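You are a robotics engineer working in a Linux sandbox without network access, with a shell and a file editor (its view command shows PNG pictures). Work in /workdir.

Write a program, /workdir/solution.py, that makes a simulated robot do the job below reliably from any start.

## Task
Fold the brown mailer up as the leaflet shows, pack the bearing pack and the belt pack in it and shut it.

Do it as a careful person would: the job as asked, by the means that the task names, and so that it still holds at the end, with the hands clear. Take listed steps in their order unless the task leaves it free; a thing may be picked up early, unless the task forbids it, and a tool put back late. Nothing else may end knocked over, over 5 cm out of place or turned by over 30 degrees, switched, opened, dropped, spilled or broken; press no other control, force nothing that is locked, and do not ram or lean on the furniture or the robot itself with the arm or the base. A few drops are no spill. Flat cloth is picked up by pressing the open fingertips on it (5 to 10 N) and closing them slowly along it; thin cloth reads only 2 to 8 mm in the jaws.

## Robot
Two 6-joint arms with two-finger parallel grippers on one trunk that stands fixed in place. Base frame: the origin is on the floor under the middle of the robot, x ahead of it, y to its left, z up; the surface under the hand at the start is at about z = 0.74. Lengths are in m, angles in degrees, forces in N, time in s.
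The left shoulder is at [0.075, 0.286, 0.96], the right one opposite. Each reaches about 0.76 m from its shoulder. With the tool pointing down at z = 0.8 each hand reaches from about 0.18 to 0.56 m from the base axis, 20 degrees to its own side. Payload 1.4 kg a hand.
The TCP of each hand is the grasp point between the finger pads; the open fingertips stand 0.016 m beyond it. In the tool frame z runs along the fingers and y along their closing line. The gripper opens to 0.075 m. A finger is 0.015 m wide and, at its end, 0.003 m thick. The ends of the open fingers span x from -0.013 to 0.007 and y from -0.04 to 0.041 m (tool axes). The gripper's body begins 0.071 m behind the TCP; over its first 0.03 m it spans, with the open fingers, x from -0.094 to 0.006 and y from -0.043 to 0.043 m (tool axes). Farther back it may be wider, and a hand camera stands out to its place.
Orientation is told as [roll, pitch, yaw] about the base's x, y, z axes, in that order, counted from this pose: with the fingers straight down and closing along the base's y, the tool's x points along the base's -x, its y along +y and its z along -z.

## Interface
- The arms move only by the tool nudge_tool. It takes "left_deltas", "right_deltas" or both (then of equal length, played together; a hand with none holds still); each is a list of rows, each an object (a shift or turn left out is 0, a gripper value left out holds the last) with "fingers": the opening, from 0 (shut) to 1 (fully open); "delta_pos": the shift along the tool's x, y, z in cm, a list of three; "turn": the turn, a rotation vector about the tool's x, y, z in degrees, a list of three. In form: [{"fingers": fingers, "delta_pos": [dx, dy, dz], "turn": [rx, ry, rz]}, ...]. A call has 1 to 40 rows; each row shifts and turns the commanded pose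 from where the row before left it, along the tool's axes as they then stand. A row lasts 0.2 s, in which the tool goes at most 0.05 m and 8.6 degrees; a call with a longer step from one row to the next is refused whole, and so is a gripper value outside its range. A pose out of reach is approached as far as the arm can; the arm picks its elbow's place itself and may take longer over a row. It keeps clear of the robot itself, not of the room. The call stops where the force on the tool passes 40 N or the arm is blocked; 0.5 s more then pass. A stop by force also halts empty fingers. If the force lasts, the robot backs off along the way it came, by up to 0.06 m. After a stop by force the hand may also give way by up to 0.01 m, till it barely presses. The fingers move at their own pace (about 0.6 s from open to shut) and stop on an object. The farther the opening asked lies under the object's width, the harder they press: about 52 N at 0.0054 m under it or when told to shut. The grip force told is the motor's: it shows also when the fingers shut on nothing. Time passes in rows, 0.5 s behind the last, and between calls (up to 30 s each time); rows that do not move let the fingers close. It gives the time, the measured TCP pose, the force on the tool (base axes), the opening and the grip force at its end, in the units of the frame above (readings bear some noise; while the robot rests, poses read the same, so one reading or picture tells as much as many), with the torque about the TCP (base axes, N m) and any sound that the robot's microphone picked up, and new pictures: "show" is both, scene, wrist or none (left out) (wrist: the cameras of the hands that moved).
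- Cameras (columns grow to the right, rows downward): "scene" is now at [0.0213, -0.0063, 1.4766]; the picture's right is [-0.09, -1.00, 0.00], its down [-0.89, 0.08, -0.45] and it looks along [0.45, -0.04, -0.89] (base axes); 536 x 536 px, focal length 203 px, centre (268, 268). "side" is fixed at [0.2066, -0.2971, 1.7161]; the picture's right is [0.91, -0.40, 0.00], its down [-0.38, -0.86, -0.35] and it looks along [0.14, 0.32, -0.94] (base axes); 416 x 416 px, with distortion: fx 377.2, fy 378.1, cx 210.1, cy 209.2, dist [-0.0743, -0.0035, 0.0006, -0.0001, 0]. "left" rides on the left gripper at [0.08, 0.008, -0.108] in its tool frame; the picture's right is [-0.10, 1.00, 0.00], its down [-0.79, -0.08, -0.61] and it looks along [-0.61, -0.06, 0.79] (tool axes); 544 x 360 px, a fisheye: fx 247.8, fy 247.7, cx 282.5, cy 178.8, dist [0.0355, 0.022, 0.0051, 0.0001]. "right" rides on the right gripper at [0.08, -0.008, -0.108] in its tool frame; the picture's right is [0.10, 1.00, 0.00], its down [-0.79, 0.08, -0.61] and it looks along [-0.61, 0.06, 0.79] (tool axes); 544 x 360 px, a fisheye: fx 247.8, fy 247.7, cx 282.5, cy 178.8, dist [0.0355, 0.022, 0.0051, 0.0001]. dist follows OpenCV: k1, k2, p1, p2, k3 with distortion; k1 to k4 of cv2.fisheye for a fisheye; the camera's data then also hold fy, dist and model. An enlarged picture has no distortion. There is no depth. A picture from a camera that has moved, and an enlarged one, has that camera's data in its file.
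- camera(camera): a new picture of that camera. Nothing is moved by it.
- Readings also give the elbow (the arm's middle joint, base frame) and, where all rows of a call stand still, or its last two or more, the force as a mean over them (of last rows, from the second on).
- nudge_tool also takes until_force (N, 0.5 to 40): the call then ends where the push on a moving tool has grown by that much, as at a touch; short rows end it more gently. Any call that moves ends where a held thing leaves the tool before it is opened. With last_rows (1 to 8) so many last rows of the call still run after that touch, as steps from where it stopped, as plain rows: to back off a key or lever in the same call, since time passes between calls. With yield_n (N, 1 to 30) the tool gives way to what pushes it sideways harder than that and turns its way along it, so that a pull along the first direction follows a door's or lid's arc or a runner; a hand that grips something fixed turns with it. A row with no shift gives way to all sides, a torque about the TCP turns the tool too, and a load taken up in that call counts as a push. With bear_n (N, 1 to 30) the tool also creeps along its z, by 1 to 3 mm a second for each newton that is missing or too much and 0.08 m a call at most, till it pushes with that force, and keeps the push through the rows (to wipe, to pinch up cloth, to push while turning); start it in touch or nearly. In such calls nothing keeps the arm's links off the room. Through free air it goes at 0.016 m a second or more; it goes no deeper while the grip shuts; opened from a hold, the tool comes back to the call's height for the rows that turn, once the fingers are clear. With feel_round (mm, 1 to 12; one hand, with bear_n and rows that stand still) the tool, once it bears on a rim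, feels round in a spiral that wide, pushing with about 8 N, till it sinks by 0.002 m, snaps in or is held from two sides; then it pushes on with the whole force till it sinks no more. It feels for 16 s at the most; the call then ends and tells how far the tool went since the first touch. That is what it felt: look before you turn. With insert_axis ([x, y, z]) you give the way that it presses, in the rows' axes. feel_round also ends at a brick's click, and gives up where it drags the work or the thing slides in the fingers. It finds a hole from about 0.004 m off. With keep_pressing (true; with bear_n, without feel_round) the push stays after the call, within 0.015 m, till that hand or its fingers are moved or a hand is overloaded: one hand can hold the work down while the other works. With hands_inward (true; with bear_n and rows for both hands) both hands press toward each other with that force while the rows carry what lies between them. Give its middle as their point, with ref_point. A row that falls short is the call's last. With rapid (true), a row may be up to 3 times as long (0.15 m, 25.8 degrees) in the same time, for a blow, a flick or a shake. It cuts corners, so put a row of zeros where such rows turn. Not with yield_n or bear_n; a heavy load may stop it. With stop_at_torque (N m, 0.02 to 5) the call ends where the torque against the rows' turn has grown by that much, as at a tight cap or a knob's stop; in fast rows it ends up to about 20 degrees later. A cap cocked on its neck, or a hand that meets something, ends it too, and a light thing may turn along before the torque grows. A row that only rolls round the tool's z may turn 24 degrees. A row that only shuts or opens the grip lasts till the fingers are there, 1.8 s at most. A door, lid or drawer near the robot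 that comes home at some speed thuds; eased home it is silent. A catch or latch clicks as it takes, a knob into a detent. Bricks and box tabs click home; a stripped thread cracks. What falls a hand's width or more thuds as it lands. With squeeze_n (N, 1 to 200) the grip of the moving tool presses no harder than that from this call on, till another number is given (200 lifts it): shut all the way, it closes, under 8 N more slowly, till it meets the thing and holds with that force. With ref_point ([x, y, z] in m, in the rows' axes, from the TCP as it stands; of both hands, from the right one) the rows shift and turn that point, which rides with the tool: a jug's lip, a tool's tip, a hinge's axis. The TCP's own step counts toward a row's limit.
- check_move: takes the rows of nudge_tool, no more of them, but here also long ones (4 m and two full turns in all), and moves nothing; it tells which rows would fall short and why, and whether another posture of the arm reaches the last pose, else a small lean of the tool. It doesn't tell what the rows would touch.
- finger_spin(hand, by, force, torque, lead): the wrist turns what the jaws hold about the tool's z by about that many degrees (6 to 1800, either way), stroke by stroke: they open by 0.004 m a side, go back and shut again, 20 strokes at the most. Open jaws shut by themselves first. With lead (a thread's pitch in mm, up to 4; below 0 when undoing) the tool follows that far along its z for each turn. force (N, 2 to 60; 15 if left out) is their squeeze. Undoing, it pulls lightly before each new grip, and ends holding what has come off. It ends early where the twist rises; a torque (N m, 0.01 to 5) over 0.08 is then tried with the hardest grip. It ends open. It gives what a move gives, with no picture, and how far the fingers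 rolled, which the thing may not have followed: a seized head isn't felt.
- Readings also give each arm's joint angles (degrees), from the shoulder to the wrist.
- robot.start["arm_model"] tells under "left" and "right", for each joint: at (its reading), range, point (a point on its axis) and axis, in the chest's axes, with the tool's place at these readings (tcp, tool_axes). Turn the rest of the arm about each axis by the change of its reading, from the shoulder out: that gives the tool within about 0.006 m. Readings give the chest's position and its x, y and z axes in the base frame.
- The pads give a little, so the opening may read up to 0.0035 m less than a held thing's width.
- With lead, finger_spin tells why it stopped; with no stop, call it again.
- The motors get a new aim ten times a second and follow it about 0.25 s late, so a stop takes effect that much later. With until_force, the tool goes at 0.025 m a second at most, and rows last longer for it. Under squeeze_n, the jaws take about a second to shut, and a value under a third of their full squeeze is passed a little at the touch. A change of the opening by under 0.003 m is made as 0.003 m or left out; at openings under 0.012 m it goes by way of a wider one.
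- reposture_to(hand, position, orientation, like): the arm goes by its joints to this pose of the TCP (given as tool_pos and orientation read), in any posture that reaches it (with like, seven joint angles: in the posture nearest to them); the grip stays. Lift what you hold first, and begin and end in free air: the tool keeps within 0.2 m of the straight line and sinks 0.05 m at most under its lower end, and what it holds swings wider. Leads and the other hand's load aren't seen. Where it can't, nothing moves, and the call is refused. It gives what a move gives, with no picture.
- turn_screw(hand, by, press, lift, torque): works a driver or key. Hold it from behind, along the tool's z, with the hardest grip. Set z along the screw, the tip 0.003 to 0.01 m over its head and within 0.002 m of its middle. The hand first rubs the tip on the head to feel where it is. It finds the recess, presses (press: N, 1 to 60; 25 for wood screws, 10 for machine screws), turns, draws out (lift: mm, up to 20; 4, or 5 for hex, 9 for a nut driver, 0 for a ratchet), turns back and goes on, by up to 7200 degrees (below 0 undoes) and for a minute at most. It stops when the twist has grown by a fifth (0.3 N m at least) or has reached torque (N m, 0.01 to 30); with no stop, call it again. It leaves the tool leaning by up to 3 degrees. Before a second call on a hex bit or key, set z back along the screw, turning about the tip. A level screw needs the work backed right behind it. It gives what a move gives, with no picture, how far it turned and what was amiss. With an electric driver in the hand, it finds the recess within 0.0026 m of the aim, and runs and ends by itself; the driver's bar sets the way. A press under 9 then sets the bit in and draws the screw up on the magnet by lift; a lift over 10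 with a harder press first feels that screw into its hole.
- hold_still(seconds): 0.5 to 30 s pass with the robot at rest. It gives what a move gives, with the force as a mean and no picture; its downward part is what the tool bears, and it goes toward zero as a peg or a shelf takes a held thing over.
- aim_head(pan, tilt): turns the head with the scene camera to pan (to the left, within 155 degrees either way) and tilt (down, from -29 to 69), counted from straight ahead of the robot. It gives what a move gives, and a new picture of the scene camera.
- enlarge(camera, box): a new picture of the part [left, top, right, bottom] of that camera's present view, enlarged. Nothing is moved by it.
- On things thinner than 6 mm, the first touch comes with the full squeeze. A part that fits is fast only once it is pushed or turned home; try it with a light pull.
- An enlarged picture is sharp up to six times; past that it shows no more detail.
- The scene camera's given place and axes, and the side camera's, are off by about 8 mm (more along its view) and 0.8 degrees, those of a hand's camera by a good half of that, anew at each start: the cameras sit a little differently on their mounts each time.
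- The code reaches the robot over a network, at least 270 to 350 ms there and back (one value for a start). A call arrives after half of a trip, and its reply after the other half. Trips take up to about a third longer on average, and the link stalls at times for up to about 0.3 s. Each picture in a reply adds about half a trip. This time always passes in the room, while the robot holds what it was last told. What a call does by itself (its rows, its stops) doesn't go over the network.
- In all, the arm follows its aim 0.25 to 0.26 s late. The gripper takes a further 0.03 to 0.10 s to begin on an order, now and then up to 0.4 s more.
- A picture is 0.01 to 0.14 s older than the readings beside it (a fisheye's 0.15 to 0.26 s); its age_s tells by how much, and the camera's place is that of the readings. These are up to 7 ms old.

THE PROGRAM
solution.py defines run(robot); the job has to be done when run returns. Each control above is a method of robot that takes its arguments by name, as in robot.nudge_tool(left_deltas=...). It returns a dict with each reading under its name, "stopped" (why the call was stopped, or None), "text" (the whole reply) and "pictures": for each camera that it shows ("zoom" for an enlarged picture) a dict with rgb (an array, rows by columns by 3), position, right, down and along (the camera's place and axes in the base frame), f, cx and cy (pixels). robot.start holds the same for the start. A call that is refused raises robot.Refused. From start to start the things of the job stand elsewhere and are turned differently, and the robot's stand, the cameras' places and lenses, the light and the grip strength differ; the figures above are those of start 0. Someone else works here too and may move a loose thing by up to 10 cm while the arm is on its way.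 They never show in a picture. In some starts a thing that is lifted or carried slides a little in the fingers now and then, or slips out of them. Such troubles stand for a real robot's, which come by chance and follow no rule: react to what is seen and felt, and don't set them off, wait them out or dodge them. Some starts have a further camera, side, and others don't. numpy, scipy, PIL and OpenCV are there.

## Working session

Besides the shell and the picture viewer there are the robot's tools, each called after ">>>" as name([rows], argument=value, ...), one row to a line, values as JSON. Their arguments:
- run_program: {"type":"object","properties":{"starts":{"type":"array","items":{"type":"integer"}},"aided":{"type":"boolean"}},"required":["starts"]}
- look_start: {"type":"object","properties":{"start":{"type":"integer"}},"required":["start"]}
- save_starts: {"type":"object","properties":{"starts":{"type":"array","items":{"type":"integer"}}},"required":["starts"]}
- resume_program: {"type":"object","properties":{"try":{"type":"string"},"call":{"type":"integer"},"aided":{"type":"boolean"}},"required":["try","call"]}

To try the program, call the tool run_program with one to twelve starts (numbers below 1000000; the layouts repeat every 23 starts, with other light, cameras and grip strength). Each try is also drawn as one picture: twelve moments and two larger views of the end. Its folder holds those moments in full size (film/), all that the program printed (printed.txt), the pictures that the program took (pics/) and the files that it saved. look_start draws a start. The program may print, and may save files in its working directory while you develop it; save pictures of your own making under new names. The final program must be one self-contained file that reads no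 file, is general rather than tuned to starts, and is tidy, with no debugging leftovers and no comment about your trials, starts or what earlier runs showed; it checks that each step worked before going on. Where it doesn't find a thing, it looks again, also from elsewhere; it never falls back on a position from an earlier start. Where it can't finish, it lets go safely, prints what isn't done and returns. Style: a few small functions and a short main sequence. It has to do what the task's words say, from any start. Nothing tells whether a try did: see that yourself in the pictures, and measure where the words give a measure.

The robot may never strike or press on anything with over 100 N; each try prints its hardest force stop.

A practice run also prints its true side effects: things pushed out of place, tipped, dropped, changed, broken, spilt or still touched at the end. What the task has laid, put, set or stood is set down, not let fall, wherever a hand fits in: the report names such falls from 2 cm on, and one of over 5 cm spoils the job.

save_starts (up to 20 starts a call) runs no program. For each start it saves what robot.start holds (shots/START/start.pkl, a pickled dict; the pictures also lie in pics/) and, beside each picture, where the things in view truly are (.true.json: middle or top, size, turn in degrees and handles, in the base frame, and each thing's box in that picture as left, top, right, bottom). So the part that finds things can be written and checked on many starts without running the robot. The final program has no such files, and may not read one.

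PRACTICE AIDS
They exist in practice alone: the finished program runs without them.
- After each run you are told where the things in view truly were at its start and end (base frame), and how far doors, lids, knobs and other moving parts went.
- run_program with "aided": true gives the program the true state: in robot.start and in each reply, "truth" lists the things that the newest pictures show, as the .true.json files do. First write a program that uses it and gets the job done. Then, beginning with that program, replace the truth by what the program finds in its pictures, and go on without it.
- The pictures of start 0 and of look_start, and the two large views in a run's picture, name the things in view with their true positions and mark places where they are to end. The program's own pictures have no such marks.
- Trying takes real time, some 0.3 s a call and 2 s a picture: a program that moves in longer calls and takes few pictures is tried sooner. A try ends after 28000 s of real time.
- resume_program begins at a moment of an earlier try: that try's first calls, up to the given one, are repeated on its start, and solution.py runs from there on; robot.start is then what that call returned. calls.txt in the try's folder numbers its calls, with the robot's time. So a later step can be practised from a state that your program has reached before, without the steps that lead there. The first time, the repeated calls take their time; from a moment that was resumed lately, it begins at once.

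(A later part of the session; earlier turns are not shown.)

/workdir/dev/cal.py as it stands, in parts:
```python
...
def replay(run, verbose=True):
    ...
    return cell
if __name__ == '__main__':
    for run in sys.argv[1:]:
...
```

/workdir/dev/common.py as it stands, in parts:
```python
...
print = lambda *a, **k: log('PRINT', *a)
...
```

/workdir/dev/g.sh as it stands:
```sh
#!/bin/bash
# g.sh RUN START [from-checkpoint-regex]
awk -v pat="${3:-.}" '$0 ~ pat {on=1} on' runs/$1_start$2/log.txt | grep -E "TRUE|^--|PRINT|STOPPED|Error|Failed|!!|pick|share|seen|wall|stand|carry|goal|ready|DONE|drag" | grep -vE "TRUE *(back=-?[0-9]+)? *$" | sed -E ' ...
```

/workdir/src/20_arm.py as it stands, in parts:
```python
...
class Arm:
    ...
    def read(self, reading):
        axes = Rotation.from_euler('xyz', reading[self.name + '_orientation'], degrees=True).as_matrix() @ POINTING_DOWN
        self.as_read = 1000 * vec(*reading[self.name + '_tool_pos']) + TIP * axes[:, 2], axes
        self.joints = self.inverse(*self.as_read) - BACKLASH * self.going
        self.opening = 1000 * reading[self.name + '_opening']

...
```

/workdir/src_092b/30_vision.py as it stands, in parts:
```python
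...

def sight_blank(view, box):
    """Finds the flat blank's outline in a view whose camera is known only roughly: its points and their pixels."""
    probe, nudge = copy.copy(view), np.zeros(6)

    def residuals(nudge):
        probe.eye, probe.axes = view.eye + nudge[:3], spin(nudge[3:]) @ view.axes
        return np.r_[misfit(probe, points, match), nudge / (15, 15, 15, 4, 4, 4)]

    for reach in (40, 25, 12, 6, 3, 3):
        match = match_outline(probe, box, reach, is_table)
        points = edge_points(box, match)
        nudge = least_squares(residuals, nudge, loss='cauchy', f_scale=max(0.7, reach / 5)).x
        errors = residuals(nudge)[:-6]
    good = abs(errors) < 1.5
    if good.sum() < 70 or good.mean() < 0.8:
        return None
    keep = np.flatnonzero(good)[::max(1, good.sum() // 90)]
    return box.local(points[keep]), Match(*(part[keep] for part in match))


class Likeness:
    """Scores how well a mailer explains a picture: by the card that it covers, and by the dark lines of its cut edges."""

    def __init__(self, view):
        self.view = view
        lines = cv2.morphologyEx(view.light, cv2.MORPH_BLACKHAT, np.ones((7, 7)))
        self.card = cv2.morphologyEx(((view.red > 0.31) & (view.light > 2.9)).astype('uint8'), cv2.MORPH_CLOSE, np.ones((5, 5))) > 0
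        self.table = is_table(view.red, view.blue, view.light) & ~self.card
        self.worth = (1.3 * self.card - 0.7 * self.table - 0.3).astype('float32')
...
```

```bash
cd /workdir; cat > dev/m.py <<'E'
"""python3 dev/m.py RUN : true folds after each job, per start"""
import sys,glob,pickle,re,numpy as np
for d in sorted(glob.glob(f'/workdir/runs/{sys.argv[1]}_start*')):
    if len(sys.argv)>2 and d.split('start')[1] not in sys.argv[2:]: continue
    try: T=pickle.load(open(d+'/truths.pkl','rb'))
    except Exception: continue
    log=open(d+'/log.txt').read(); out=[]
    st={}; hist=[]
    for n,a,b,th in T:
        st.update(a); hist.append((n,dict(st),th))
    def at(n): return [h for h in hist if h[0]<=n][-1][1]
    ck={int(j):int(n) for j,n in re.findall(r'checkpoint j(\d+) call (\d+)',log)}
    def f(j,*ks):
        return '/'.join(f'{at(ck[j]).get(k,np.nan):.0f}' for k in ks) if j in ck else '-'
    E=lambda s:(('front ear',s),('back ear',s))
    print(d.split('start')[1].rjust(3),'lid',f(2,'lid'),'bk',f(3,'back'),'fr',f(4,'front'),f(5,'front'),'B/L/F',f(6,'back','lid','front'),'earR',f(7,*E(1)),'earL',f(8,*E(-1)),'B/L/F',f(8,'back','lid','front'),
          'oR',f(9,('outer',1),'back','lid'),'oL',f(11,('outer',-1),'back','lid'),'tuck',f(15,'tuck','lid'),'w',f(16,('wing',1),('wing',-1),'tuck','lid'),'end',f(17,'lid','tuck'),'P',log.count('PRINT'),re.findall(r'ALL DONE \d+ (\d+)s',log))
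E
python3 dev/m.py 093; awk '/pick bearing/{on=1} on' runs/093_start46/log.txt | head -24 | cut -c1-150; awk '/pick bearing/{on=1} on' runs/093_start67/log.txt | head -24 | cut -c1-150
```

```text
 46 lid 8 bk 23 fr 32 81 B/L/F 94/-1/77 earR 90/92 earL 90/88 B/L/F 70/-1/81 oR 32/73/-1 oL 34/89/-1 tuck 65/2 w 103/104/51/2 end 91/88 P 2 ['1216']
 47 lid 0 bk -0 fr 34 80 B/L/F - earR - earL - B/L/F - oR - oL - tuck - w - end - P 1 []
 48 lid 8 bk 23 fr 32 81 B/L/F 94/-0/79 earR 89/93 earL 90/86 B/L/F 70/-0/82 oR 31/73/-1 oL 32/89/-1 tuck 63/3 w 103/104/50/2 end 91/88 P 0 ['1051']
 50 lid 0 bk 24 fr 34 79 B/L/F 94/-1/73 earR 90/93 earL 90/89 B/L/F 70/-1/80 oR 0/75/-1 oL 32/90/-1 tuck 66/2 w 172/104/52/26 end 91/88 P 0 ['1172']
 54 lid 8 bk 15 fr 29 80 B/L/F 93/-1/75 earR 90/92 earL 89/88 B/L/F 69/-2/80 oR 32/74/-2 oL 33/90/-2 tuck 63/4 w 104/103/28/2 end 91/88 P 0 ['1042']
 56 lid 8 bk 23 fr 30 81 B/L/F 94/-1/79 earR 89/93 earL 90/87 B/L/F 70/-1/82 oR 32/73/-1 oL 34/91/-2 tuck 66/2 w 172/103/44/23 end 91/88 P 0 ['1206']
 57 lid 0 bk -0 fr 30 - B/L/F - earR - earL - B/L/F - oR - oL - tuck - w - end - P 5 []
 59 lid - bk - fr - - B/L/F - earR - earL - B/L/F - oR - oL - tuck - w - end - P 4 []
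 64 lid 8 bk 24 fr 36 80 B/L/F 93/-1/77 earR 90/92 earL 90/87 B/L/F 70/-1/81 oR 0/72/-1 oL 33/89/-1 tuck 65/2 w 172/103/51/26 end 91/88 P 0 ['1023']
 65 lid 8 bk 15 fr 32 79 B/L/F 95/-1/72 earR 90/92 earL 90/85 B/L/F 70/-1/80 oR 30/73/-1 oL 31/90/-1 tuck 64/5 w 104/103/44/2 end 91/88 P 0 ['1149']
 67 lid 8 bk 23 fr 32 80 B/L/F 93/-1/76 earR 89/92 earL 90/88 B/L/F 70/-1/80 oR 31/71/-1 oL 33/89/-1 tuck 63/2 w 103/104/47/3 end 91/88 P 1 ['1071']
 68 lid - bk - fr - - B/L/F - earR - earL - B/L/F - oR - oL - tuck - w - end - P 4 []
  pick bearing pack -1 33 [344.9 195.1]
46 91s l aim [-277.   35.   70.] err [ 0.3 -0.8 -1.8] F [-1.  0.  4.] o 74.5 
  [47] TRUE back=-0
48 95s l aim [-282.   26.    3.] err [-1.   0.8  1.3] F [-0.  0.  4.] o 74.5 
49 97s l aim [-282.   26.    3.] err [-0.5  0.8  1.4] F [-1.  2.  5.] o 37.4 g 52
  !! 50 stopped in row 4 (left hand): the held thing left the tool; the commanded pose is now the measured one ['stopped in row 4 (left hand): the hel
50 99s l aim [-282.   26.   38.] err [-1.8 -0.4 -0.2] F [ 1.  1. -0.] o 0.0 
51 104s l aim [-431.  197.   38.] err [-0.1 -1.7 -0.9] F [-2. -7.  2.] o 0.0 
52 105s l aim [-431.  197.   38.] err [ 1.4 -0.6  0.7] F [-2. -8.  1.] o 0.0 
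PRINT make room: the bearing pack is not in the hand
53 108s l aim [-360.  166.  157.] err [ 0.9  0.  -1.8] F [-1.  1. -3.] o 0.0 
  [56] TRUE 
  seen [392.7 -79.5 743.3] 17.0 
  goal [352.5  31.  743.3] 40 4
  goal [402.5  51.  743.3] 0 12
  [57] TRUE 
  pick bearing pack -1 0 [335.8 195.8]
59 119s l aim [-280.   26.   70.] err [ 3.7 -2.4 -0.8] F [-3. -4.  1.] o 74.5 
  [60] TRUE back=-0
61 122s l aim [-279.   25.    3.] err [ 1.3 -2.4  0.8] F [-1.  1.  4.] o 74.5 
62 124s l aim [-279.   25.    3.] err [ 2.1 -1.2  1.3] F [-1. -1.  6.] o 37.1 g 53
63 125s l aim [-279.   25.   38.] err [ 2.1 -0.2  0.2] F [-1. -0. -4.] o 37.1 g 52
64 129s l aim [-433.   88.   38.] err [-2.1 -4.  -4. ] F [ 0.  6. -2.] o 37.1 g 52
65 131s l aim [-433.   88.   38.] err [-0.5 -3.5 -3.2] F [ 0.  7. -3.] o 37.1 g 52
  pick bearing pack -1 0 [473.9 316.4]
31 61s l aim [-297.  -23.   70.] err [-2.5 -5.9 -5.3] F [ 1. -9.  0.] o 75.1 
  [32] TRUE back=-0
33 64s l aim [-296.  -24.    3.] err [-3.  -4.5 -0.7] F [-1.  1.  3.] o 75.1 
34 66s l aim [-296.  -24.    3.] err [-2.8 -4.8 -2. ] F [-0. -1.  2.] o 0.0 
PRINT make room: the bearing pack is not in the hand
35 69s l aim [-298.  -27.  141.] err [-4.7  1.2  0.2] F [-0.  1. -4.] o 0.0 
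  [38] TRUE 
  seen [452.4  19.7 742.4] -8.7 
  goal [361.8  34.3 742.4] 41 4
  goal [401.5  54.8 742.4] 1 12
  [39] TRUE 
  pick bearing pack -1 0 [391.7 343.9]
41 78s l aim [-311. -109.   70.] err [-1.4 -4.9 -2.5] F [ 3. -6. -0.] o 75.1 
  [42] TRUE 
43 82s l aim [-314. -112.    3.] err [ 2.6 -4.1  0.2] F [1. 1. 3.] o 75.1 
44 83s l aim [-314. -112.    3.] err [ 1.8 -2.8  0.3] F [ 1. -2.  4.] o 37.1 g 57
45 85s l aim [-314. -112.   38.] err [-0.2  4.   2.5] F [ 2. -1. -3.] o 37.1 g 57
46 86s l aim [-372. -115.   38.] err [-0.8 -1.3 -1. ] F [ 3. -7.  0.] o 37.1 g 56
47 88s l aim [-372. -115.   38.] err [-1.  -0.5  0.3] F [ 3. -7.  1.] o 37.1 g 57
48 90s l aim [-372. -115.    2.] err [ 0.5 -4.6  0.8] F [1. 0. 4.] o 37.1 g 57
49 92s l aim [-372. -115.    2.] err [ 0.6 -4.   2.1] F [ 1. -0. -0.] o 50.0 
50 94s l aim [-372. -115.   70.] err [-2.  2.  1.] F [ 0. -1. -2.] o 50.0 
== checkpoint j0 call 51 t 96
```

```bash
cd /workdir; sed -n '30,200p' src/62_sides.py; cat src/65_lid.py
```

```text
              *[behind(angle, force=np.interp(angle, (10, 70, 130, 168), (0, 1.4, 1.6, 2.4))) for angle in np.linspace(start + 10, over, 18)])
    hand.move(*[behind(angle) for angle in np.linspace(over, rest, 7)], behind(rest, out=75))


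def lid_lean(hand):
    """How far the lid leans forward from upright."""
    return hand.fold('back') + hand.fold('lid') - 90


def stand_lid_up(hand):
    """The back wall sags at the least jolt, and a lid that leans forward is in the hands' way.
    Both are set right by pinching the lid and its wing from the side."""
    def astride(x, grip, pull=0, down=0, wall=96, lean=-9):
        return Way(swung(vec(x, 52.5 - 56 * sin(lean), 57), Y, 58, wall), spin(-9 * X) @ tool(90, 48), vec(0, -pull, -down), grip)

    now = {'wall': np.clip(hand.fold('back'), 70, 90), 'lean': np.clip(lid_lean(hand), -20, 15)}
    hand.fly(astride(160, OPEN, **now))
    hand.pinch(astride(54, OPEN, **now))
    hand.move(astride(54, SHUT, 0, 4, **now), astride(54, SHUT, 3, 7), astride(54, SHUT, 3, 7), astride(54, SHUT, 0.7, 3), pace=10)
    hand.move(astride(54, 58, 0.7, 3), astride(54, 58), astride(170, 58))
    hand.assume({'back': 87, 'lid': -2})


def fold_ears(hand, holder):
    """The ears are folded far over, so that they rest square: one that sticks out is lifted by the side flap, and its wall with it."""
    hold_front_wall(holder, 13)
    hand.look('back', 'lid')
    if hand.fold('lid') > 3 or hand.fold('back') < 68:
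        stand_lid_up(hand)
    slipped_off_before = hand.fold('back ear') != 0
    push_ear(hand, 1, -72, 100, 25 if slipped_off_before else 31, lambda angle: tool(0, np.interp(angle, (-20, 80), (0, 32)), 45))
    push_ear(hand, 1, 15, 166, 33, lambda angle: tool(90, np.interp(angle, (60, 130), (36, 27)), -32))
    push_ear(hand, -1, -65, 150, 33, lambda angle: tool(90, 35, np.interp(angle, (100, 140), (-15, -3))))
    hand.park()
    release_front_wall(holder)


def pushing(point, out, grip=SHUT, force=NO_FORCE):
    """The pad that lies toward the box's middle at a point."""
    return with_pad(point, tool(0, np.interp(point[0], (130, 185), (35, 15)), out), -X, force, grip)


def under_side_flap(angle, force=0):
    return pushing(swung(vec(88.2, -18, 1.5), X, np.interp(angle, (40, 90), (96, 84)), angle, -3), np.interp(angle, (40, 90), (45, 25)), SHUT, swung(0, X, 0, angle, force))


def over_side_flap(angle):
    return pushing(swung(vec(88, -18, 60), X, np.interp(angle, (90, 180), (26, 46)), angle, -3), np.interp(angle, (90, 150), (25, 12)),
                   np.interp(angle, (90, 135), (SHUT, OPEN)), swung(0, X, 0, angle, np.interp(angle, (90, 110), (1.5, 3))))


ABOVE_SIDE_FLAP = pushing(vec(225, -18, 115), 45)
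SIDE_FLAP = 'outer', 'rim', 'inner'
DOWN_THE_INNER_WALL = pushing(vec(45, -17, 44), 10, 58, -2 * Z), pushing(vec(48, -15, 38), 8, 48, -Z), pushing(vec(54, -13, 30), 5, 39)


def lift_side_flap(hand, holder):
    """The holder lifts the mailer, so that a finger gets under the flap and can bend it up."""
    hold_front_wall(holder, 0)
    hand.look()
    hand.fly(pushing(vec(245, -20, 40), 45))
    holder.move(on_front_wall(32 * Z))
    hand.move(pushing(vec(228, -20, 7), 45), pushing(vec(188, -20, 7), 45), under_side_flap(15))
    holder.move(*[on_front_wall(force=force) for force in (0, 0, 10)], pace=12)
    hand.move(*[under_side_flap(angle, 1) for angle in range(20, 81, 10)], *[under_side_flap(angle) for angle in range(70, 19, -10)],
              pushing(vec(245, -20, 40), 45), ABOVE_SIDE_FLAP)
    hand.park()
    release_front_wall(holder)


def pinch_side_wall(hand):
    """Holds the rolled wall ever more tightly and strokes it down, till its tabs click.  The hand has just room between the front wall and the lid."""
    def astride(height, grip, force=NO_FORCE):
        return Way(vec(min(90 - grip / 2, 85), np.interp(height, (20, 36, 70), (-7, -12, -22)), height), tool(0, 35), force, grip)

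    hand.move(astride(29, 30))
    for grip, force in ((12, 4), (10, 6), (8, 8)):
        hand.move(astride(35, 22), astride(36, 22), astride(36, grip), astride(36, grip, X))
        hand.move(astride(33, grip, vec(1.5, 0, -3)), astride(22, grip, vec(1.5, 0, -force)), astride(22, grip, vec(1.5, 0, -force)), pace=5)
        hand.move(astride(22, 15, -3 * Z), astride(22, 15), astride(22, 26))
        if hand.heard('click'):
            break
    hand.move(astride(30, 36), astride(70, 36), astride(100, 36))


def roll_flat_flap(hand):
    hand.move(pushing(vec(225, -18, 20), 45), under_side_flap(10),
              *[under_side_flap(angle, np.interp(angle, (20, 70), (0, 1))) for angle in range(20, 81, 10)],
              *[over_side_flap(angle) for angle in range(90, 196, 7)], *DOWN_THE_INNER_WALL, braced=True)


def roll_curled_flap(hand, holder=None):
    """A flap that has sprung back: one finger raises the outer wall and keeps it up,
    while the other presses the rim level and strokes the inner wall down."""
    def behind(angle, radius=47, out=45, grip=OPEN, push=0, down=0):
        return with_pad(swung(vec(88.2, -8 - radius / 5, 1.5), X, radius, angle, -2), tool(0, np.interp(out, (45, 58), (35, 17)), out), X,
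                        swung(0, X, 0, angle, push) - down * Z, grip)

    hand.move(behind(30, 90), *[behind(angle, push=(angle - 30) / 40) for angle in range(30, 91, 10)], behind(90, 47, 58, 60, 2), braced=True)
    hand.move(behind(90, 47, 58, 34, 2), *[behind(90, 28, 58, 34, 2 + down / 8, down) for down in (0, 20, 20, 0)], behind(90, 47, 45, 34, 2), pace=10, braced=True)
    hand.move(behind(90, 45, 25, 34, 2, 1), behind(90, 34, 15, 34, 0.5, 3), behind(90, 24, 5, 31, 0, 2), pace=10, braced=True)


def roll_side_wall(hand, holder):
    """Leads the side flap up and over the ears, and pinches it together.  The tabs cannot go home while the back wall
    leans out, which the flap may bring about when it is first rolled; so it may take a second go."""
    hold_front_wall(holder)
    hand.fly(ABOVE_SIDE_FLAP)
    hand.look('back', 'lid', *SIDE_FLAP)
    for _ in range(2):
        if not hand.frame.is_settled('back') or lid_lean(hand) > 3:
            stand_lid_up(hand)
            hand.fly(ABOVE_SIDE_FLAP)
        if not hand.heard('click'):
            (roll_curled_flap if hand.fold('rim') + hand.fold('inner') > 50 else roll_flat_flap)(hand)
            pinch_side_wall(hand)
        if hand.heard('click'):
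            hand.assume(LATCHED)
            break
        hand.fly(ABOVE_SIDE_FLAP)
        hand.look('back', 'lid', *SIDE_FLAP)
    hand.park()
    release_front_wall(holder)


# ---------------------------------------------------------------- the lid
# A flap of the lid is given by a point of its crease, the way out from there, the hand's lean, how far from
# the crease it is gripped, and how far it is turned.

Flap = namedtuple('Flap', 'hinge outward lean reach turn')
TUCK, WING = Flap(vec(42, 0, 101.7), Z, 78, 22, 92), Flap(vec(77, 0, 48), X, 69, 27, 100)


def at_lid(hand, way, lean=None):
    """A way that is given from the hinge of an upright lid, for the lid as it leans."""
    turn = spin((lid_lean(hand) if lean is None else lean) * X)
    return Way(swung(vec(0, 52.5, 1.5), Y, 58, hand.fold('back')) + turn @ way.tip, turn @ way.tool, turn @ way.force, way.grip)


def at_flap(hand, flap, reach, grip, angle=0, back=0, ahead=0, force=0, lean=None):
    """The fingers on both sides of a flap that is folded by the angle.  They may be drawn back, or set ahead of its plane."""
    turn = spin(angle * np.cross(Y, flap.outward))
    tip = reach * flap.outward - ahead * Y - back * tool(90, flap.lean)[:, 2]
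    axes = tool(90, flap.lean - max(tip[0], 0) / 6)
    return at_lid(hand, Way(flap.hinge + turn @ tip, turn @ axes, -force * flap.outward, grip), lean)


def bearing_down(way):
    return way._replace(force=-5 * Z)


def hold_lid(hand):
    """Pinches the lid and its flat wing from the side."""
    hand.fly(at_flap(hand, WING, 70, 60))
    hand.pinch(at_flap(hand, WING, -23, 60))
    hand.move(bearing_down(at_flap(hand, WING, -23, SHUT)))


def lean_lid(hand, lean):
    """Swings the lid, which the hand holds by a wing's crease."""
    leans = np.linspace(lid_lean(hand), lean, 6)
    hand.move(*[bearing_down(at_flap(hand, WING, -23, SHUT, lean=lean)) for lean in leans], pace=15)
    hand.assume({'lid': lean + 90 - hand.fold('back')})


def let_rise(hand):
    """Opens in front of the lid, so that a wing that was pressed flat on it can rise, and draws back."""
    hand.move(*[at_flap(hand, WING, -23, grip, ahead=max(grip / 2 - 5, 0)) for grip in (SHUT, 25, 50, OPEN, OPEN)],
              at_flap(hand, WING, -15, OPEN, back=88, ahead=28))


def turn_flap(hand, flap, start=0):
    """Turns a flap in the fingers, and lets go of it where it will rest."""
    rest = 0.6 * flap.turn - 12
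    hand.fly(at_flap(hand, flap, flap.reach, 50, start, 55))
    hand.pinch(at_flap(hand, flap, flap.reach, 50, start))
    hand.move(*[at_flap(hand, flap, flap.reach, SHUT, angle) for angle in (*np.linspace(start, flap.turn, 10), *np.linspace(flap.turn, rest, 5))])
    hand.move(at_flap(hand, flap, flap.reach, 30, rest), at_flap(hand, flap, flap.reach, 30, rest, 60))


def bend_on(hand, flap, *stages):
    """With the fingers astride the lid, the front one bends a half folded flap on."""
    hand.move(at_flap(hand, flap, 52, 42, back=50, ahead=5), at_flap(hand, flap, 52, 42, ahead=5))
    hand.move(*[at_flap(hand, flap, reach, grip, ahead=ahead, force=force) for reach, grip, ahead, force in ((24, 42, 5, 0), *stages)], pace=8, braced=True)


def fold_tuck(hand, holder):
    """The lid is held leaning back at first, which spares the wrist of the hand that turns the flap.
    The flap is not pressed flat, as its spring against the front wall is what will keep the lid shut."""
    hold_lid(holder)
    hand.look()
    lean_lid(holder, -12)
    turn_flap(hand, TUCK, max(hand.fold('tuck'), 0))
    lean_lid(holder, 3)
    bend_on(hand, TUCK, (0, 42, 5, 3.6), (-10, 42, 5, 4.3), (-10, 42, 5, 4.3), (24, 42, 5, 0), (45, 42, 5, 0))
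    hand.leave(55)
    let_rise(holder)
    holder.park()
    hand.look('lid', 'tuck')
    if hand.fold('tuck') > 18:
        hand.assume({'tuck': RESTING['tuck']})


def fold_wings(hand, holder):
    """Each hand in turn holds the lid while the other folds a wing.  The last one also bends the lid forward."""
    hold_lid(holder)
    hand.look()
    for worker, other in ((hand, holder), (holder, hand)):
        turn_flap(worker, WING)
        worker.assume({'wing': 55})
        bend_on(worker, WING, (2, 42, 5, 2.6), (-12, 38, 7, 3.2), (-27, 28, 10, 2.9), (-27, 28, 10, 2.9), (-27, SHUT, 0, 2), (-23, SHUT, 0, 0))
        worker.check_grip(2)
        worker.assume({'wing': RESTING['wing']})
        worker.move(bearing_down(at_flap(worker, WING, -23, SHUT)))
        let_rise(other)
    hand.park()
    lean_lid(holder, 58)
    lean_lid(holder, 22)
    let_rise(holder)
    holder.park()


def shut_lid(hand, helper):
    """One fingertip bends the tuck flap in, till that is past the front wall, while the other leads the lid down.
    The helper keeps the mailer from being pushed away."""
    def on_tuck(lean, angle, tilt, grip, push, clear=0):
        point = vec(0, 0, 101.7) + spin(angle * X) @ vec(0, 2 + clear, 33)
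        force = -push * unit(point) - max(lean - 42, 0) / 25 * Y
        return at_lid(hand, with_pad(point - 12 * X, tool(90, 20, tilt), -Y, force, grip), lean)

    def on_lid(lean, tilt, grip, force):
        return with_pad(at_lid(hand, Way(vec(-12, 2, 68), POINTING_DOWN), lean).tip, tool(90, 20, -tilt), Y, -force * Z, grip)

    behind = [Way(vec(*tip), tool(0, 2, 55), grip=50) for tip in ((125, 80, 80), (10, 76, 36), (10, 63, 36))]
    helper.fly(behind[0])
    helper.move(*behind[1:])
    hand.look()
    start = np.clip(lid_lean(hand), 20, 52)
    hand.fly(on_tuck(start, 45, 2, 46, 0, 32))
    hand.move(on_tuck(start, 50, 12, 46, 0, 8), *[on_tuck(max(lean, start), *stage) for lean, *stage in (
        (20, 62, 17, 46, 0.5), (25, 76, 25, 47, 2.5), (34, 92, 36, 48, 4), (38, 108, 32, 39, 3.5), (42, 122, 29, 33, 3),
        (55, 122, 29, 33, 2.5), (66, 120, 29, 33, 2))], on_lid(70, 22, 38, 1.5), on_lid(73, 5, 50, 1.5), pace=8, braced=True)
    hand.move(*[on_lid(lean, 0, 64, force) for lean, force in ((78, 2), (86, 2.5), (92, 5), (92, 5))], pace=10, braced=True)
    hand.assume({'tuck': 90})
    hand.leave()
    helper.move(*behind[::-1])
    helper.park()


def is_lid_down(cell):
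    """A shut lid is plain from above.  One that stands ajar shows its front crease, or the inside, across the mailer."""
    view = cell.look(cell.box.origin, 150)
    light = view.sample(view.project(cell.box.point([[(x, y, 61) for x in range(-60, 61, 4)] for y in range(-43, 43)])))[2].mean(1)
    return abs(light[4:] - light[:-4]).max() < 0.07
```

```bash
cd /workdir; cat > dev/jump.py <<'E'
import sys,glob,pickle,re,numpy as np
for d in sorted(glob.glob('/workdir/runs/0[89]*_start*')+glob.glob('/workdir/runs/1*_start*')):
    if len(sys.argv)>1 and not d.split('/')[-1].startswith(sys.argv[1]): continue
    try: T=pickle.load(open(d+'/truths.pkl','rb')); log=open(d+'/log.txt').read().split('\n')
    except Exception: continue
    if not T or len(T[0])<4 or T[0][0]>5: continue
    last={}; out=[]
    for n,a,b,th in T:
        for k in ('brown mailer','belt pack','bearing pack'):
            if k in th:
                p=1000*np.array(th[k]['centre'][:2])
                if k in last and np.linalg.norm(p-last[k][1])>22:
                    idx=[i for i,l in enumerate(log) if (m:=re.match(r'(\d+) \d+s',l)) and last[k][0]<int(m[1])<=n]
                    seg='\n'.join(log[max(0,min(idx)-3):max(idx)+1]) if idx else ''
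                    why=('drag' in seg or 'carry' in seg) if k=='brown mailer' else (re.search(r'o (3[4-9]|4[4-9])\.\d g',seg) or 'draw' in seg)
                    if not why: out.append(f'{k[:5]} {last[k][0]}-{n} {np.linalg.norm(p-last[k][1]):.0f}')
                last[k]=n,p
    if out: print(d.split('/')[-1],out)
E
python3 dev/jump.py
```

```text
081_start1 ['belt  29-40 69', 'brown 40-54 26', 'beari 40-54 161', 'brown 112-119 49', 'brown 180-194 259']
081_start4 ['belt  33-44 129', 'brown 44-59 209', 'beari 44-59 202', 'brown 61-66 76', 'brown 66-71 105', 'brown 71-76 96', 'brown 76-81 57', 'brown 81-86 23']
081_start6 ['brown 29-43 151', 'beari 29-43 97', 'brown 50-55 23', 'brown 111-118 64', 'belt  257-268 38', 'belt  268-273 219', 'belt  273-280 164', 'beari 288-293 169', 'beari 293-300 167', 'brown 352-359 65', 'belt  352-359 63', 'beari 352-359 65']
089_start26 ['beari 44-50 56', 'brown 54-68 49']
089_start28 ['brown 31-45 51', 'brown 69-74 91', 'belt  280-287 44', 'beari 280-287 46', 'brown 298-303 44', 'belt  298-303 56', 'beari 298-303 35', 'belt  305-312 61', 'beari 305-312 37', 'brown 316-321 42', 'belt  316-321 56', 'beari 316-321 33', 'belt  323-330 61', 'beari 323-330 37', 'brown 334-339 47', 'belt  334-339 58', 'beari 334-339 36']
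089_start35 ['brown 31-45 68', 'brown 45-50 24', 'belt  261-268 75']
092_start46 ['brown 44-58 133', 'brown 58-63 30']
092_start48 ['brown 44-58 131', 'brown 58-63 26', 'brown 63-68 30', 'brown 120-125 67', 'brown 125-130 50', 'brown 130-135 42', 'beari 401-407 22', 'brown 409-413 324', 'belt  409-413 348', 'beari 409-413 319']
092_start53 ['belt  31-37 78', 'brown 44-58 184', 'brown 60-65 57', 'brown 65-70 44', 'brown 118-123 24', 'belt  263-270 74', 'belt  412-417 23']
092_start54 ['brown 45-59 55', 'brown 102-107 27', 'brown 382-389 49']
092_start55 ['brown 44-58 74', 'belt  408-415 77', 'beari 408-415 76']
092_start56 ['brown 44-58 161', 'brown 60-65 161', 'brown 65-70 50', 'brown 70-75 25', 'brown 128-133 132', 'brown 133-138 87', 'brown 138-143 34', 'brown 153-162 23', 'belt  288-291 75']
092_start61 ['brown 44-58 127', 'brown 58-63 56', 'brown 63-68 35', 'brown 165-170 87']
092_start62 ['brown 31-45 131', 'brown 88-93 101', 'brown 93-98 56', 'brown 98-103 36', 'brown 113-122 25']
092_start63 ['brown 44-58 76']
092_start64 ['brown 31-45 109', 'brown 47-52 31', 'brown 52-57 25']
092_start66 ['brown 44-58 169']
092_start67 ['brown 31-45 154', 'brown 45-50 63', 'brown 50-55 30', 'brown 55-60 27']
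093_start46 ['belt  29-32 70', 'brown 60-74 130', 'brown 74-79 22']
093_start47 ['brown 45-59 35']
093_start48 ['brown 45-59 132', 'brown 59-64 45', 'brown 64-69 31', 'brown 123-128 71', 'brown 128-133 44', 'brown 133-138 40']
093_start50 ['brown 45-59 142', 'brown 59-64 110', 'brown 66-71 124', 'brown 73-78 53', 'brown 78-83 59', 'brown 83-88 24', 'brown 157-162 32']
093_start54 ['brown 46-60 53']
093_start56 ['brown 45-59 138', 'brown 61-66 197', 'brown 68-73 76', 'brown 73-78 68', 'brown 78-83 36', 'brown 83-88 31', 'brown 147-152 121', 'brown 152-157 93', 'brown 157-162 25']
093_start57 ['brown 52-66 187', 'brown 66-71 35', 'brown 105-110 49']
093_start64 ['brown 32-46 111', 'brown 46-51 26', 'brown 51-56 30']
093_start65 ['brown 52-66 209', 'brown 66-71 95', 'brown 71-76 134', 'brown 76-81 62', 'brown 81-86 46', 'brown 86-91 23', 'brown 91-96 25', 'brown 150-155 101', 'brown 155-160 62', 'brown 160-165 40']
093_start67 ['beari 32-38 88', 'brown 42-56 141', 'brown 56-61 59', 'brown 61-66 30', 'brown 66-71 24']
```

```bash
cd /workdir; W=150 dev/g.sh 093 46 "checkpoint j9" | awk '/checkpoint j10|-- lift a side flap/{exit} 1' | head -50; W=150 dev/g.sh 093 56 "checkpoint j9" | awk '/-- lift a side flap/{exit} 1' | head -30;  cat dev/common.py | head -60
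```

```text
-- roll a side wall in roll_side_wall 1 10
 [248] TRUE [0.389, 0.062, 0.742] 2.0 tilt 0 back=75 front=92
 seen [391.8 59.4 742.4] 2.2 lid=-1 back=76 outerR=34 rimR=-5 innerR=4
 stand lid up 76 -1
 [253] TRUE back=90 lid=-2
 [256] TRUE [0.39, 0.06, 0.742] 2.0 tilt 0 back=90 innerR=37 outerR=90 rimR=97
 [269] TRUE [0.389, 0.054, 0.742] 1.0 tilt 0 back=88 innerR=64 rimR=53
 seen [391. 52.3 742.4] 1.2 lid=-1 back=89 outerR=53 rimR=37 innerR=84
 stand lid up 89 -1
 [274] TRUE [0.388, 0.055, 0.741] 2.0 tilt 0 back=88 outerR=52
 [277] TRUE [0.389, 0.055, 0.742] 2.0 tilt 0 back=88 backER=90 outerR=90
 [279] TRUE [0.39, 0.056, 0.742] 2.0 tilt 0 back=89 backER=92 innerR=65
 [281] TRUE [0.392, 0.057, 0.742] 2.0 tilt 0 back=89 backER=90 innerR=86 outerR=88 rimR=69
 [294] TRUE [0.389, 0.053, 0.742] 1.0 tilt 0 back=87 innerR=65 rimR=53
 seen [391.6 51.3 742.4] 0.8 lid=-2 back=88 outerR=54 rimR=38 innerR=83
 [298] TRUE [0.389, 0.053, 0.741] 1.0 tilt 0 front=81 tuck=-1
 seen [391.6 51.5 742.4] 0.8 outerR=54 rimR=36 innerR=85
PRINT roll a side wall in: the result is not as it should be
-- roll a side wall in roll_side_wall 1 7
 [303] TRUE [0.381, 0.052, 0.742] 1.0 tilt 0 back=87 front=92
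 seen [383.7 50.3 742.4] 1.1 lid=-2 back=88 outerR=52 rimR=41 innerR=80
 stand lid up 88 -2
 [308] TRUE back=90 outerR=52
 [311] TRUE [0.384, 0.052, 0.742] 2.0 tilt 0 back=90 backER=92 outerR=90
 [313] TRUE [0.385, 0.051, 0.742] 2.0 tilt 1 back=90 front=91 backER=90 innerR=61 rimR=54
 [315] TRUE [0.386, 0.051, 0.742] 2.0 tilt 0 back=90 innerR=85 outerR=88 rimR=68
 !! 321 None ['heard: click, click']
 [327] TRUE [0.382, 0.045, 0.741] 1.0 tilt 0 rimR=81
 seen [384.2 43. 742.4] 0.2 outerR=90 rimR=81 innerR=99
-- roll a side wall in roll_side_wall 1 8
 [272] TRUE [0.393, 0.062, 0.742] 2.0 tilt 0 back=75 front=92
 seen [387.4 62.4 741.9] 1.9 lid=-1 back=76 outerR=34 rimR=-3 innerR=2
 stand lid up 76 -1
 [277] TRUE back=90 lid=-2
 [280] TRUE [0.394, 0.061, 0.742] 2.0 tilt 0 back=90 backER=92 innerR=58 outerR=87 rimR=81
 !! 282 stopped in row 5 (right hand): the held thing left the tool; the commanded pose is now the measured one row 5 (right hand): the held thing lef
 [293] TRUE [0.39, 0.055, 0.742] 0.0 tilt 0 back=87 lid=-1 innerR=102 rimR=78
 seen [383.9 55.1 741.9] 0.5 lid=-1 back=87 outerR=90 rimR=-0 innerR=5
 stand lid up 87 -1
 [298] TRUE [0.389, 0.055, 0.742] 0.0 tilt 1 back=91 lid=-2 backER=90
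 [301] TRUE [0.393, 0.056, 0.742] 0.0 tilt 0 back=91 outerR=90
 !! 304 None ['heard: click, click']
 [310] TRUE [0.393, 0.055, 0.741] 0.0 tilt 0 tuck=-1 rimR=80
 seen [387.1 55.6 741.9] 0.6 outerR=90 rimR=81 innerR=99
def J(cell, s):
    a = cell.arms[s]; p, ax = a.command
    log('     q-aim', a.joints - a.solve(a.aim), 'told-q', a.inverse(p + TIP * ax[:, 2], ax) - a.joints, 'lag', a.going * a.lag(a.joints))
_best_place = best_place
def best_place(cell, jobs):
    goal, count = _best_place(cell, jobs); log('  goal', goal.origin, f'{wrap(goal.heading):.0f}', count); return goal, count
_drag = drag
def drag(cell, side, path):
    global VERBOSE
    v, VERBOSE = VERBOSE, False; log('  drag', side, np.round(path[0]), np.round(path[-1])); _drag(cell, side, path); VERBOSE = v
_bring = bring_within_reach
def bring_within_reach(cell, jobs):
    m = _bring(cell, jobs); log('--', jobs[0].name, m.work.__name__, m.side, f'{best_method(cell, jobs[0].methods)[1]:.0f}')
    if jobs[0] in JOBS: save(cell, f'pre{len(JOBS) - len(jobs)}_{cell.robot.n}')
    return m
def do(cell, first, last=None):
    for i in range(first, (last or first) + 1):
        ok = JOBS[i].do(cell, JOBS[i:]); save(cell, f'j{i}')
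        if not ok and hasattr(cell.robot.r, 'nudge_tool'): raise Failed('not done: ' + JOBS[i].name)
PEEK = set()
_hmove = Hand.move
def hmove(self, *ways, **kw):
    import sys
    name = sys._getframe(1).f_code.co_name; n = SPLIT.get(name, 99)
    for i in range(0, len(ways), n):
        _hmove(self, *ways[i:i + n], **kw)
        if name in PEEK or name in SPLIT: shot(self.cell, *PEEK_AT)
SPLIT = {}
Hand.move = hmove
PEEK_AT = ((0, 20, 40), 230)
def is_packed(cell, name):
    view, pack = cell.look(cell.box.origin, 150), PACKS[name]
    points = cell.box.point([(x, y, CARD + PACK_HEIGHT) for x in range(-76, 77, 2) for y in range(-48, 49, 2)])
    share = 4 * pack.is_its_colour(*view.sample(view.project(points))).sum() / (pack.length * pack.width); log(f'  {name} share {share:.2f}')
    return share > 0.15
print = lambda *a, **k: log('PRINT', *a)
def full(cell, first=None, last=99):
    import traceback
    try:
        if first is None:
            get_ready(cell); log('  ready', cell.box.origin, f'{cell.box.heading:.0f} edge {cell.table.edge:.0f} inward {np.degrees(np.angle(cell.table.inward)):.0f} end {cell.table.end:.0f}', {k: (v.origin[:2].round(), round(v.heading)) for k, v in cell.packs.items()}, 'sightings', len(cell.sightings)); save(cell, 'cal')
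        for i in range(first or 0, min(last + 1, len(JOBS))):
            persist(cell, JOBS[i:]); save(cell, f'j{i}')
        log('ALL DONE', cell.robot.n, f'{cell.robot.t:.0f}s')
    except Exception:
        log('STOPPED', traceback.format_exc()[-900:]); save(cell, 'stop')
    if cell.box: shot(cell, *PEEK_AT)
_pick = pick_up
def pick_up(cell, name, side, lean): log('  pick', name, side, lean, cell.packs[name].origin[:2]); _pick(cell, name, side, lean)
_carry = carry_toward
def carry_toward(cell, goal): log('  carry'); _carry(cell, goal)
_wall = draw_nearer
def draw_nearer(cell, name): log("  wall draw nearer"); _wall(cell, name)
_slu = stand_lid_up
def stand_lid_up(hand):
    if isinstance(hand, Hand): log('  stand lid up', f"{hand.fold('back'):.0f} {hand.fold('lid'):.0f}")
    _slu(hand)
    if isinstance(hand, Hand): shot(hand.cell, *PEEK_AT)
```

```bash
cd /workdir; awk '/^25[4-9] |^26[0-8] |^28[1-9] |^29[0-2] |^31[5-9] |^32[0-2] /' runs/093_start46/log.txt | cut -c1-120; echo; for s in 48 50 54 56 64 65 67; do echo $s $(grep -A14 "^-- roll a side wall in" runs/093_start$s/log.txt | grep -E "TRUE.*inner[RL]=" | sed -E 's/.*tilt -?[0-9]+//' | tr '\n' '|'); done; awk '/^28[0-9] |^29[0-2] /' runs/093_start56/log.txt | cut -c1-120
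```

```text
254 657s r aim [225. -18. 115.] err [-0.   0.3 -5.3] F [ 1.  6. -2.] o 0.0 
255 665s r aim [ 73. -13.  28.] err [-3.7 -0.6  1.8] F [ 6. -5.  3.] o 39.0 
255 665s l aim [-39. -46.  34.] err [-2.7 -5.3 -2.2] F [-0. -1.  1.] o 2.3 g 52
257 668s r aim [ 75. -10.  29.] err [-0.8 -1.5  0.6] F [ 7. -5.  4.] o 29.3 
258 669s r aim [ 84. -12.  36.] err [ 0.9  1.7 -2.8] F [-6.  3. -2.] o 15.2 g 21
259 672s r aim [84. -8. 22.] err [ 0.5 -3.8  5.2] F [ 0. -5. 15.] o 15.2 g 21
260 673s r aim [77. -8. 22.] err [ 0.5 -1.  -2.1] F [ 6. -5.  1.] o 25.0 
261 675s r aim [ 85. -12.  36.] err [ 8.6  0.4 -7.6] F [-8.  5. -4.] o 10.5 
262 677s r aim [85. -8. 22.] err [ 5.9 -7.3 -9.1] F [-4. -0.  9.] o 10.9 g 4
263 679s r aim [77. -8. 22.] err [ 2.9 -0.4  0.5] F [ 7. -4.  2.] o 26.1 
264 681s r aim [ 85. -12.  36.] err [10.6  1.6 -7.7] F [-8.  5. -4.] o 8.6 g 32
265 683s r aim [85. -8. 22.] err [ 7.3 -3.9 -3.4] F [-4. -2. 16.] o 8.6 g 31
266 685s r aim [77. -8. 22.] err [ 4.7 -1.5 -4.1] F [ 7. -4.  1.] o 25.7 
267 687s r aim [ 72. -22. 100.] err [ 1.   1.9 -0.6] F [ 1.  0. -4.] o 35.9 
268 690s r aim [225. -18. 115.] err [ 3.5 -2.8 -5.6] F [ 2.  6. -2.] o 0.0 
282 731s r aim [ 75. -10.  29.] err [-1.3 -2.1 -0.9] F [ 6. -5.  2.] o 28.5 
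283 733s r aim [ 84. -12.  36.] err [ 0.8 -1.6 -4. ] F [-8.  4. -4.] o 11.7 
284 735s r aim [84. -8. 22.] err [ 0.4 -6.1 -4.6] F [-1. -1.  8.] o 12.1 
285 736s r aim [77. -8. 22.] err [ 1.1  0.1 -0.8] F [ 6. -4.  2.] o 25.7 
286 738s r aim [ 85. -12.  36.] err [ 0.6  1.4 -1.5] F [-8.  4. -3.] o 9.7 
287 740s r aim [85. -8. 22.] err [-0.1 -5.4 -7.2] F [-2.  0.  9.] o 9.7 
288 742s r aim [77. -8. 22.] err [-2.  -1.8 -0.5] F [ 6. -4.  2.] o 26.1 
289 744s r aim [ 85. -12.  36.] err [ 6.  -1.5 -6.1] F [-8.  4. -4.] o 9.4 g 5
290 746s r aim [85. -8. 22.] err [ 2.2 -7.4 -8.6] F [-4. -1. 12.] o 9.4 g 7
291 748s r aim [77. -8. 22.] err [-0.3 -1.4 -1.4] F [ 6. -4.  1.] o 25.7 
292 750s r aim [ 72. -22. 100.] err [ 1.7  1.5 -0.2] F [ 2.  1. -4.] o 35.5 
316 819s r aim [ 75. -10.  29.] err [ 0.5 -2.4 -4.1] F [ 6. -4.  1.] o 30.4 
317 821s r aim [ 84. -12.  36.] err [ 4.8 -2.6 -5.8] F [-7.  4. -4.] o 10.5 
318 823s r aim [84. -8. 22.] err [ 4.4 -5.7 -4.7] F [-2. -1.  9.] o 10.9 
319 825s r aim [77. -8. 22.] err [ 1.7  1.1 -0.5] F [ 6. -3.  3.] o 25.7 
320 827s r aim [ 85. -12.  36.] err [ 8.5 -0.8 -6.1] F [-6.  4. -5.] o 9.7 
321 829s r aim [85. -8. 22.] err [ 6.3 -8.1 -8.2] F [-1. -3. 11.] o 10.1 
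322 830s r aim [77. -8. 22.] err [ 3.7  0.1 -0.8] F [ 6. -4.  2.] o 25.7 

48 backEL=89 innerL=38 outerL=88 rimL=98|
50 innerL=41 outerL=88 rimL=98|
54 backEL=89 innerL=36 outerL=88 rimL=98|
56 back=91 backEL=89 innerL=41 outerL=88 rimL=98|
64 back=89 backEL=90 innerL=37 outerL=90 rimL=99|
65 backEL=89 innerL=36 outerL=88 rimL=98|
67 back=89 backEL=89 innerL=39 outerL=89 rimL=98|
281 746s r aim [ 75. -10.  29.] err [ 0.3 -3.5 -0.8] F [ 6. -4.  3.] o 28.9 
282 748s r aim [ 84. -12.  36.] err [ 1.6 -0.4 -4.4] F [-0. -0.  0.] o 10.9 
283 750s r aim [84. -8. 22.] err [ 2.1 -5.7 -3.7] F [-2. -3.  8.] o 11.2 g 4
284 752s r aim [77. -8. 22.] err [ 1.6 -0.9  0.7] F [ 6. -4.  2.] o 26.4 
285 754s r aim [ 85. -12.  36.] err [ 7.2 -1.1 -4.4] F [-7.  3. -4.] o 10.2 
286 756s r aim [85. -8. 22.] err [ 4.9 -8.5 -9.6] F [-3.  0.  9.] o 10.2 
287 758s r aim [77. -8. 22.] err [ 2.4 -2.  -0.8] F [ 6. -3.  2.] o 26.4 
288 760s r aim [ 85. -12.  36.] err [10.5 -1.2 -7.3] F [-8.  5. -5.] o 8.8 g 29
289 762s r aim [85. -8. 22.] err [ 6.1 -7.5 -3.9] F [-3. -3. 16.] o 8.8 g 29
290 764s r aim [77. -8. 22.] err [ 4.2 -1.7 -1.5] F [ 7. -4.  2.] o 25.8 
291 766s r aim [ 72. -22. 100.] err [ 2.2  0.4 -4. ] F [ 1.  2. -4.] o 35.9 
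292 769s r aim [225. -18. 115.] err [ 1.1 -1.1 -3.8] F [ 1.  7. -2.] o 0.0 
```

```bash
cd /workdir; cat > /tmp/t4.py <<'E'
exec(open('/workdir/dev/cal.py').read().split("if __name__")[0])
src=open('/workdir/src/30_vision.py').read()
import re
body=src[src.index('def sight_blank'):src.index('class Likeness')].replace("    if good.sum() < 70","    global LAST; LAST=(int(good.sum()),round(float(good.mean()),2),round(float(np.linalg.norm(nudge[:3]))),round(float(np.linalg.norm(nudge[3:])),1)); ALL.append(LAST)\n    if good.sum() < 70")
exec(body)
for run in ['093_start59','093_start68','093_start57','093_start46','093_start65','093_start50','092_start62','092_start55']:
    ALL=[]; c=replay(run,False); print(run[-2:],' '.join(f'{a}/{b}/{c_}/{d}' for a,b,c_,d in ALL))
E
python3 /tmp/t4.py
```

```text
59 339/1.0/23/2.1 269/1.0/21/2.6 271/0.99/6/0.3 260/0.99/14/0.6 249/1.0/5/0.4 270/0.99/5/0.5 222/1.0/8/1.1 200/1.0/6/1.1 236/1.0/8/0.7 405/0.91/242/33.5 141/1.0/3/0.7
68 329/0.99/23/1.9 273/1.0/6/4.0 240/0.99/5/0.2 245/0.99/10/0.7 250/1.0/7/0.9 236/0.99/5/1.0 225/1.0/21/2.7 272/1.0/6/0.7 286/1.0/5/0.5 155/0.99/4/0.5 192/1.0/8/1.1
57 268/0.99/20/1.3 204/1.0/8/3.2 198/0.99/4/1.0 194/0.98/10/1.2 204/1.0/7/0.2 221/1.0/5/0.9 105/0.91/13/5.8 177/1.0/13/1.7 225/1.0/17/1.8 142/1.0/20/1.7 253/0.99/2/0.3
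46 354/1.0/20/2.0 306/1.0/10/4.3 281/0.99/5/0.5 270/0.99/11/0.4 242/1.0/4/0.4 264/0.99/5/0.5 308/1.0/5/2.4 290/0.99/3/0.5 297/0.99/2/0.2 264/1.0/3/0.3 303/1.0/3/0.2
65 260/0.98/17/0.8 232/0.99/15/1.2 233/1.0/2/0.9 212/1.0/7/0.7 196/0.99/5/0.6 217/0.99/5/0.8 200/1.0/23/4.4 215/1.0/9/1.9 234/1.0/5/2.9 197/1.0/5/1.0 239/0.99/2/0.7
50 355/1.0/35/2.4 254/1.0/6/2.9 246/0.98/2/0.4 275/0.99/13/0.6 276/1.0/6/0.4 269/1.0/6/0.4 255/0.99/8/1.7 253/0.99/2/0.4 269/1.0/2/0.5 207/1.0/3/0.3 286/1.0/3/0.5
62 323/0.99/11/1.1 243/1.0/15/3.6 250/1.0/8/0.7 224/1.0/12/0.7 201/0.98/6/0.2 264/0.99/6/0.4 255/1.0/12/0.8 235/1.0/2/0.7 300/1.0/4/0.6 148/0.99/2/0.5 305/1.0/2/0.6
55 354/1.0/23/1.7 306/1.0/23/1.5 287/1.0/5/0.3 289/0.98/19/0.5 266/0.99/10/0.3 285/1.0/7/0.4 286/0.99/9/2.6 270/0.99/4/0.6 293/0.98/5/0.9 217/1.0/5/0.4 330/1.0/6/0.5
```

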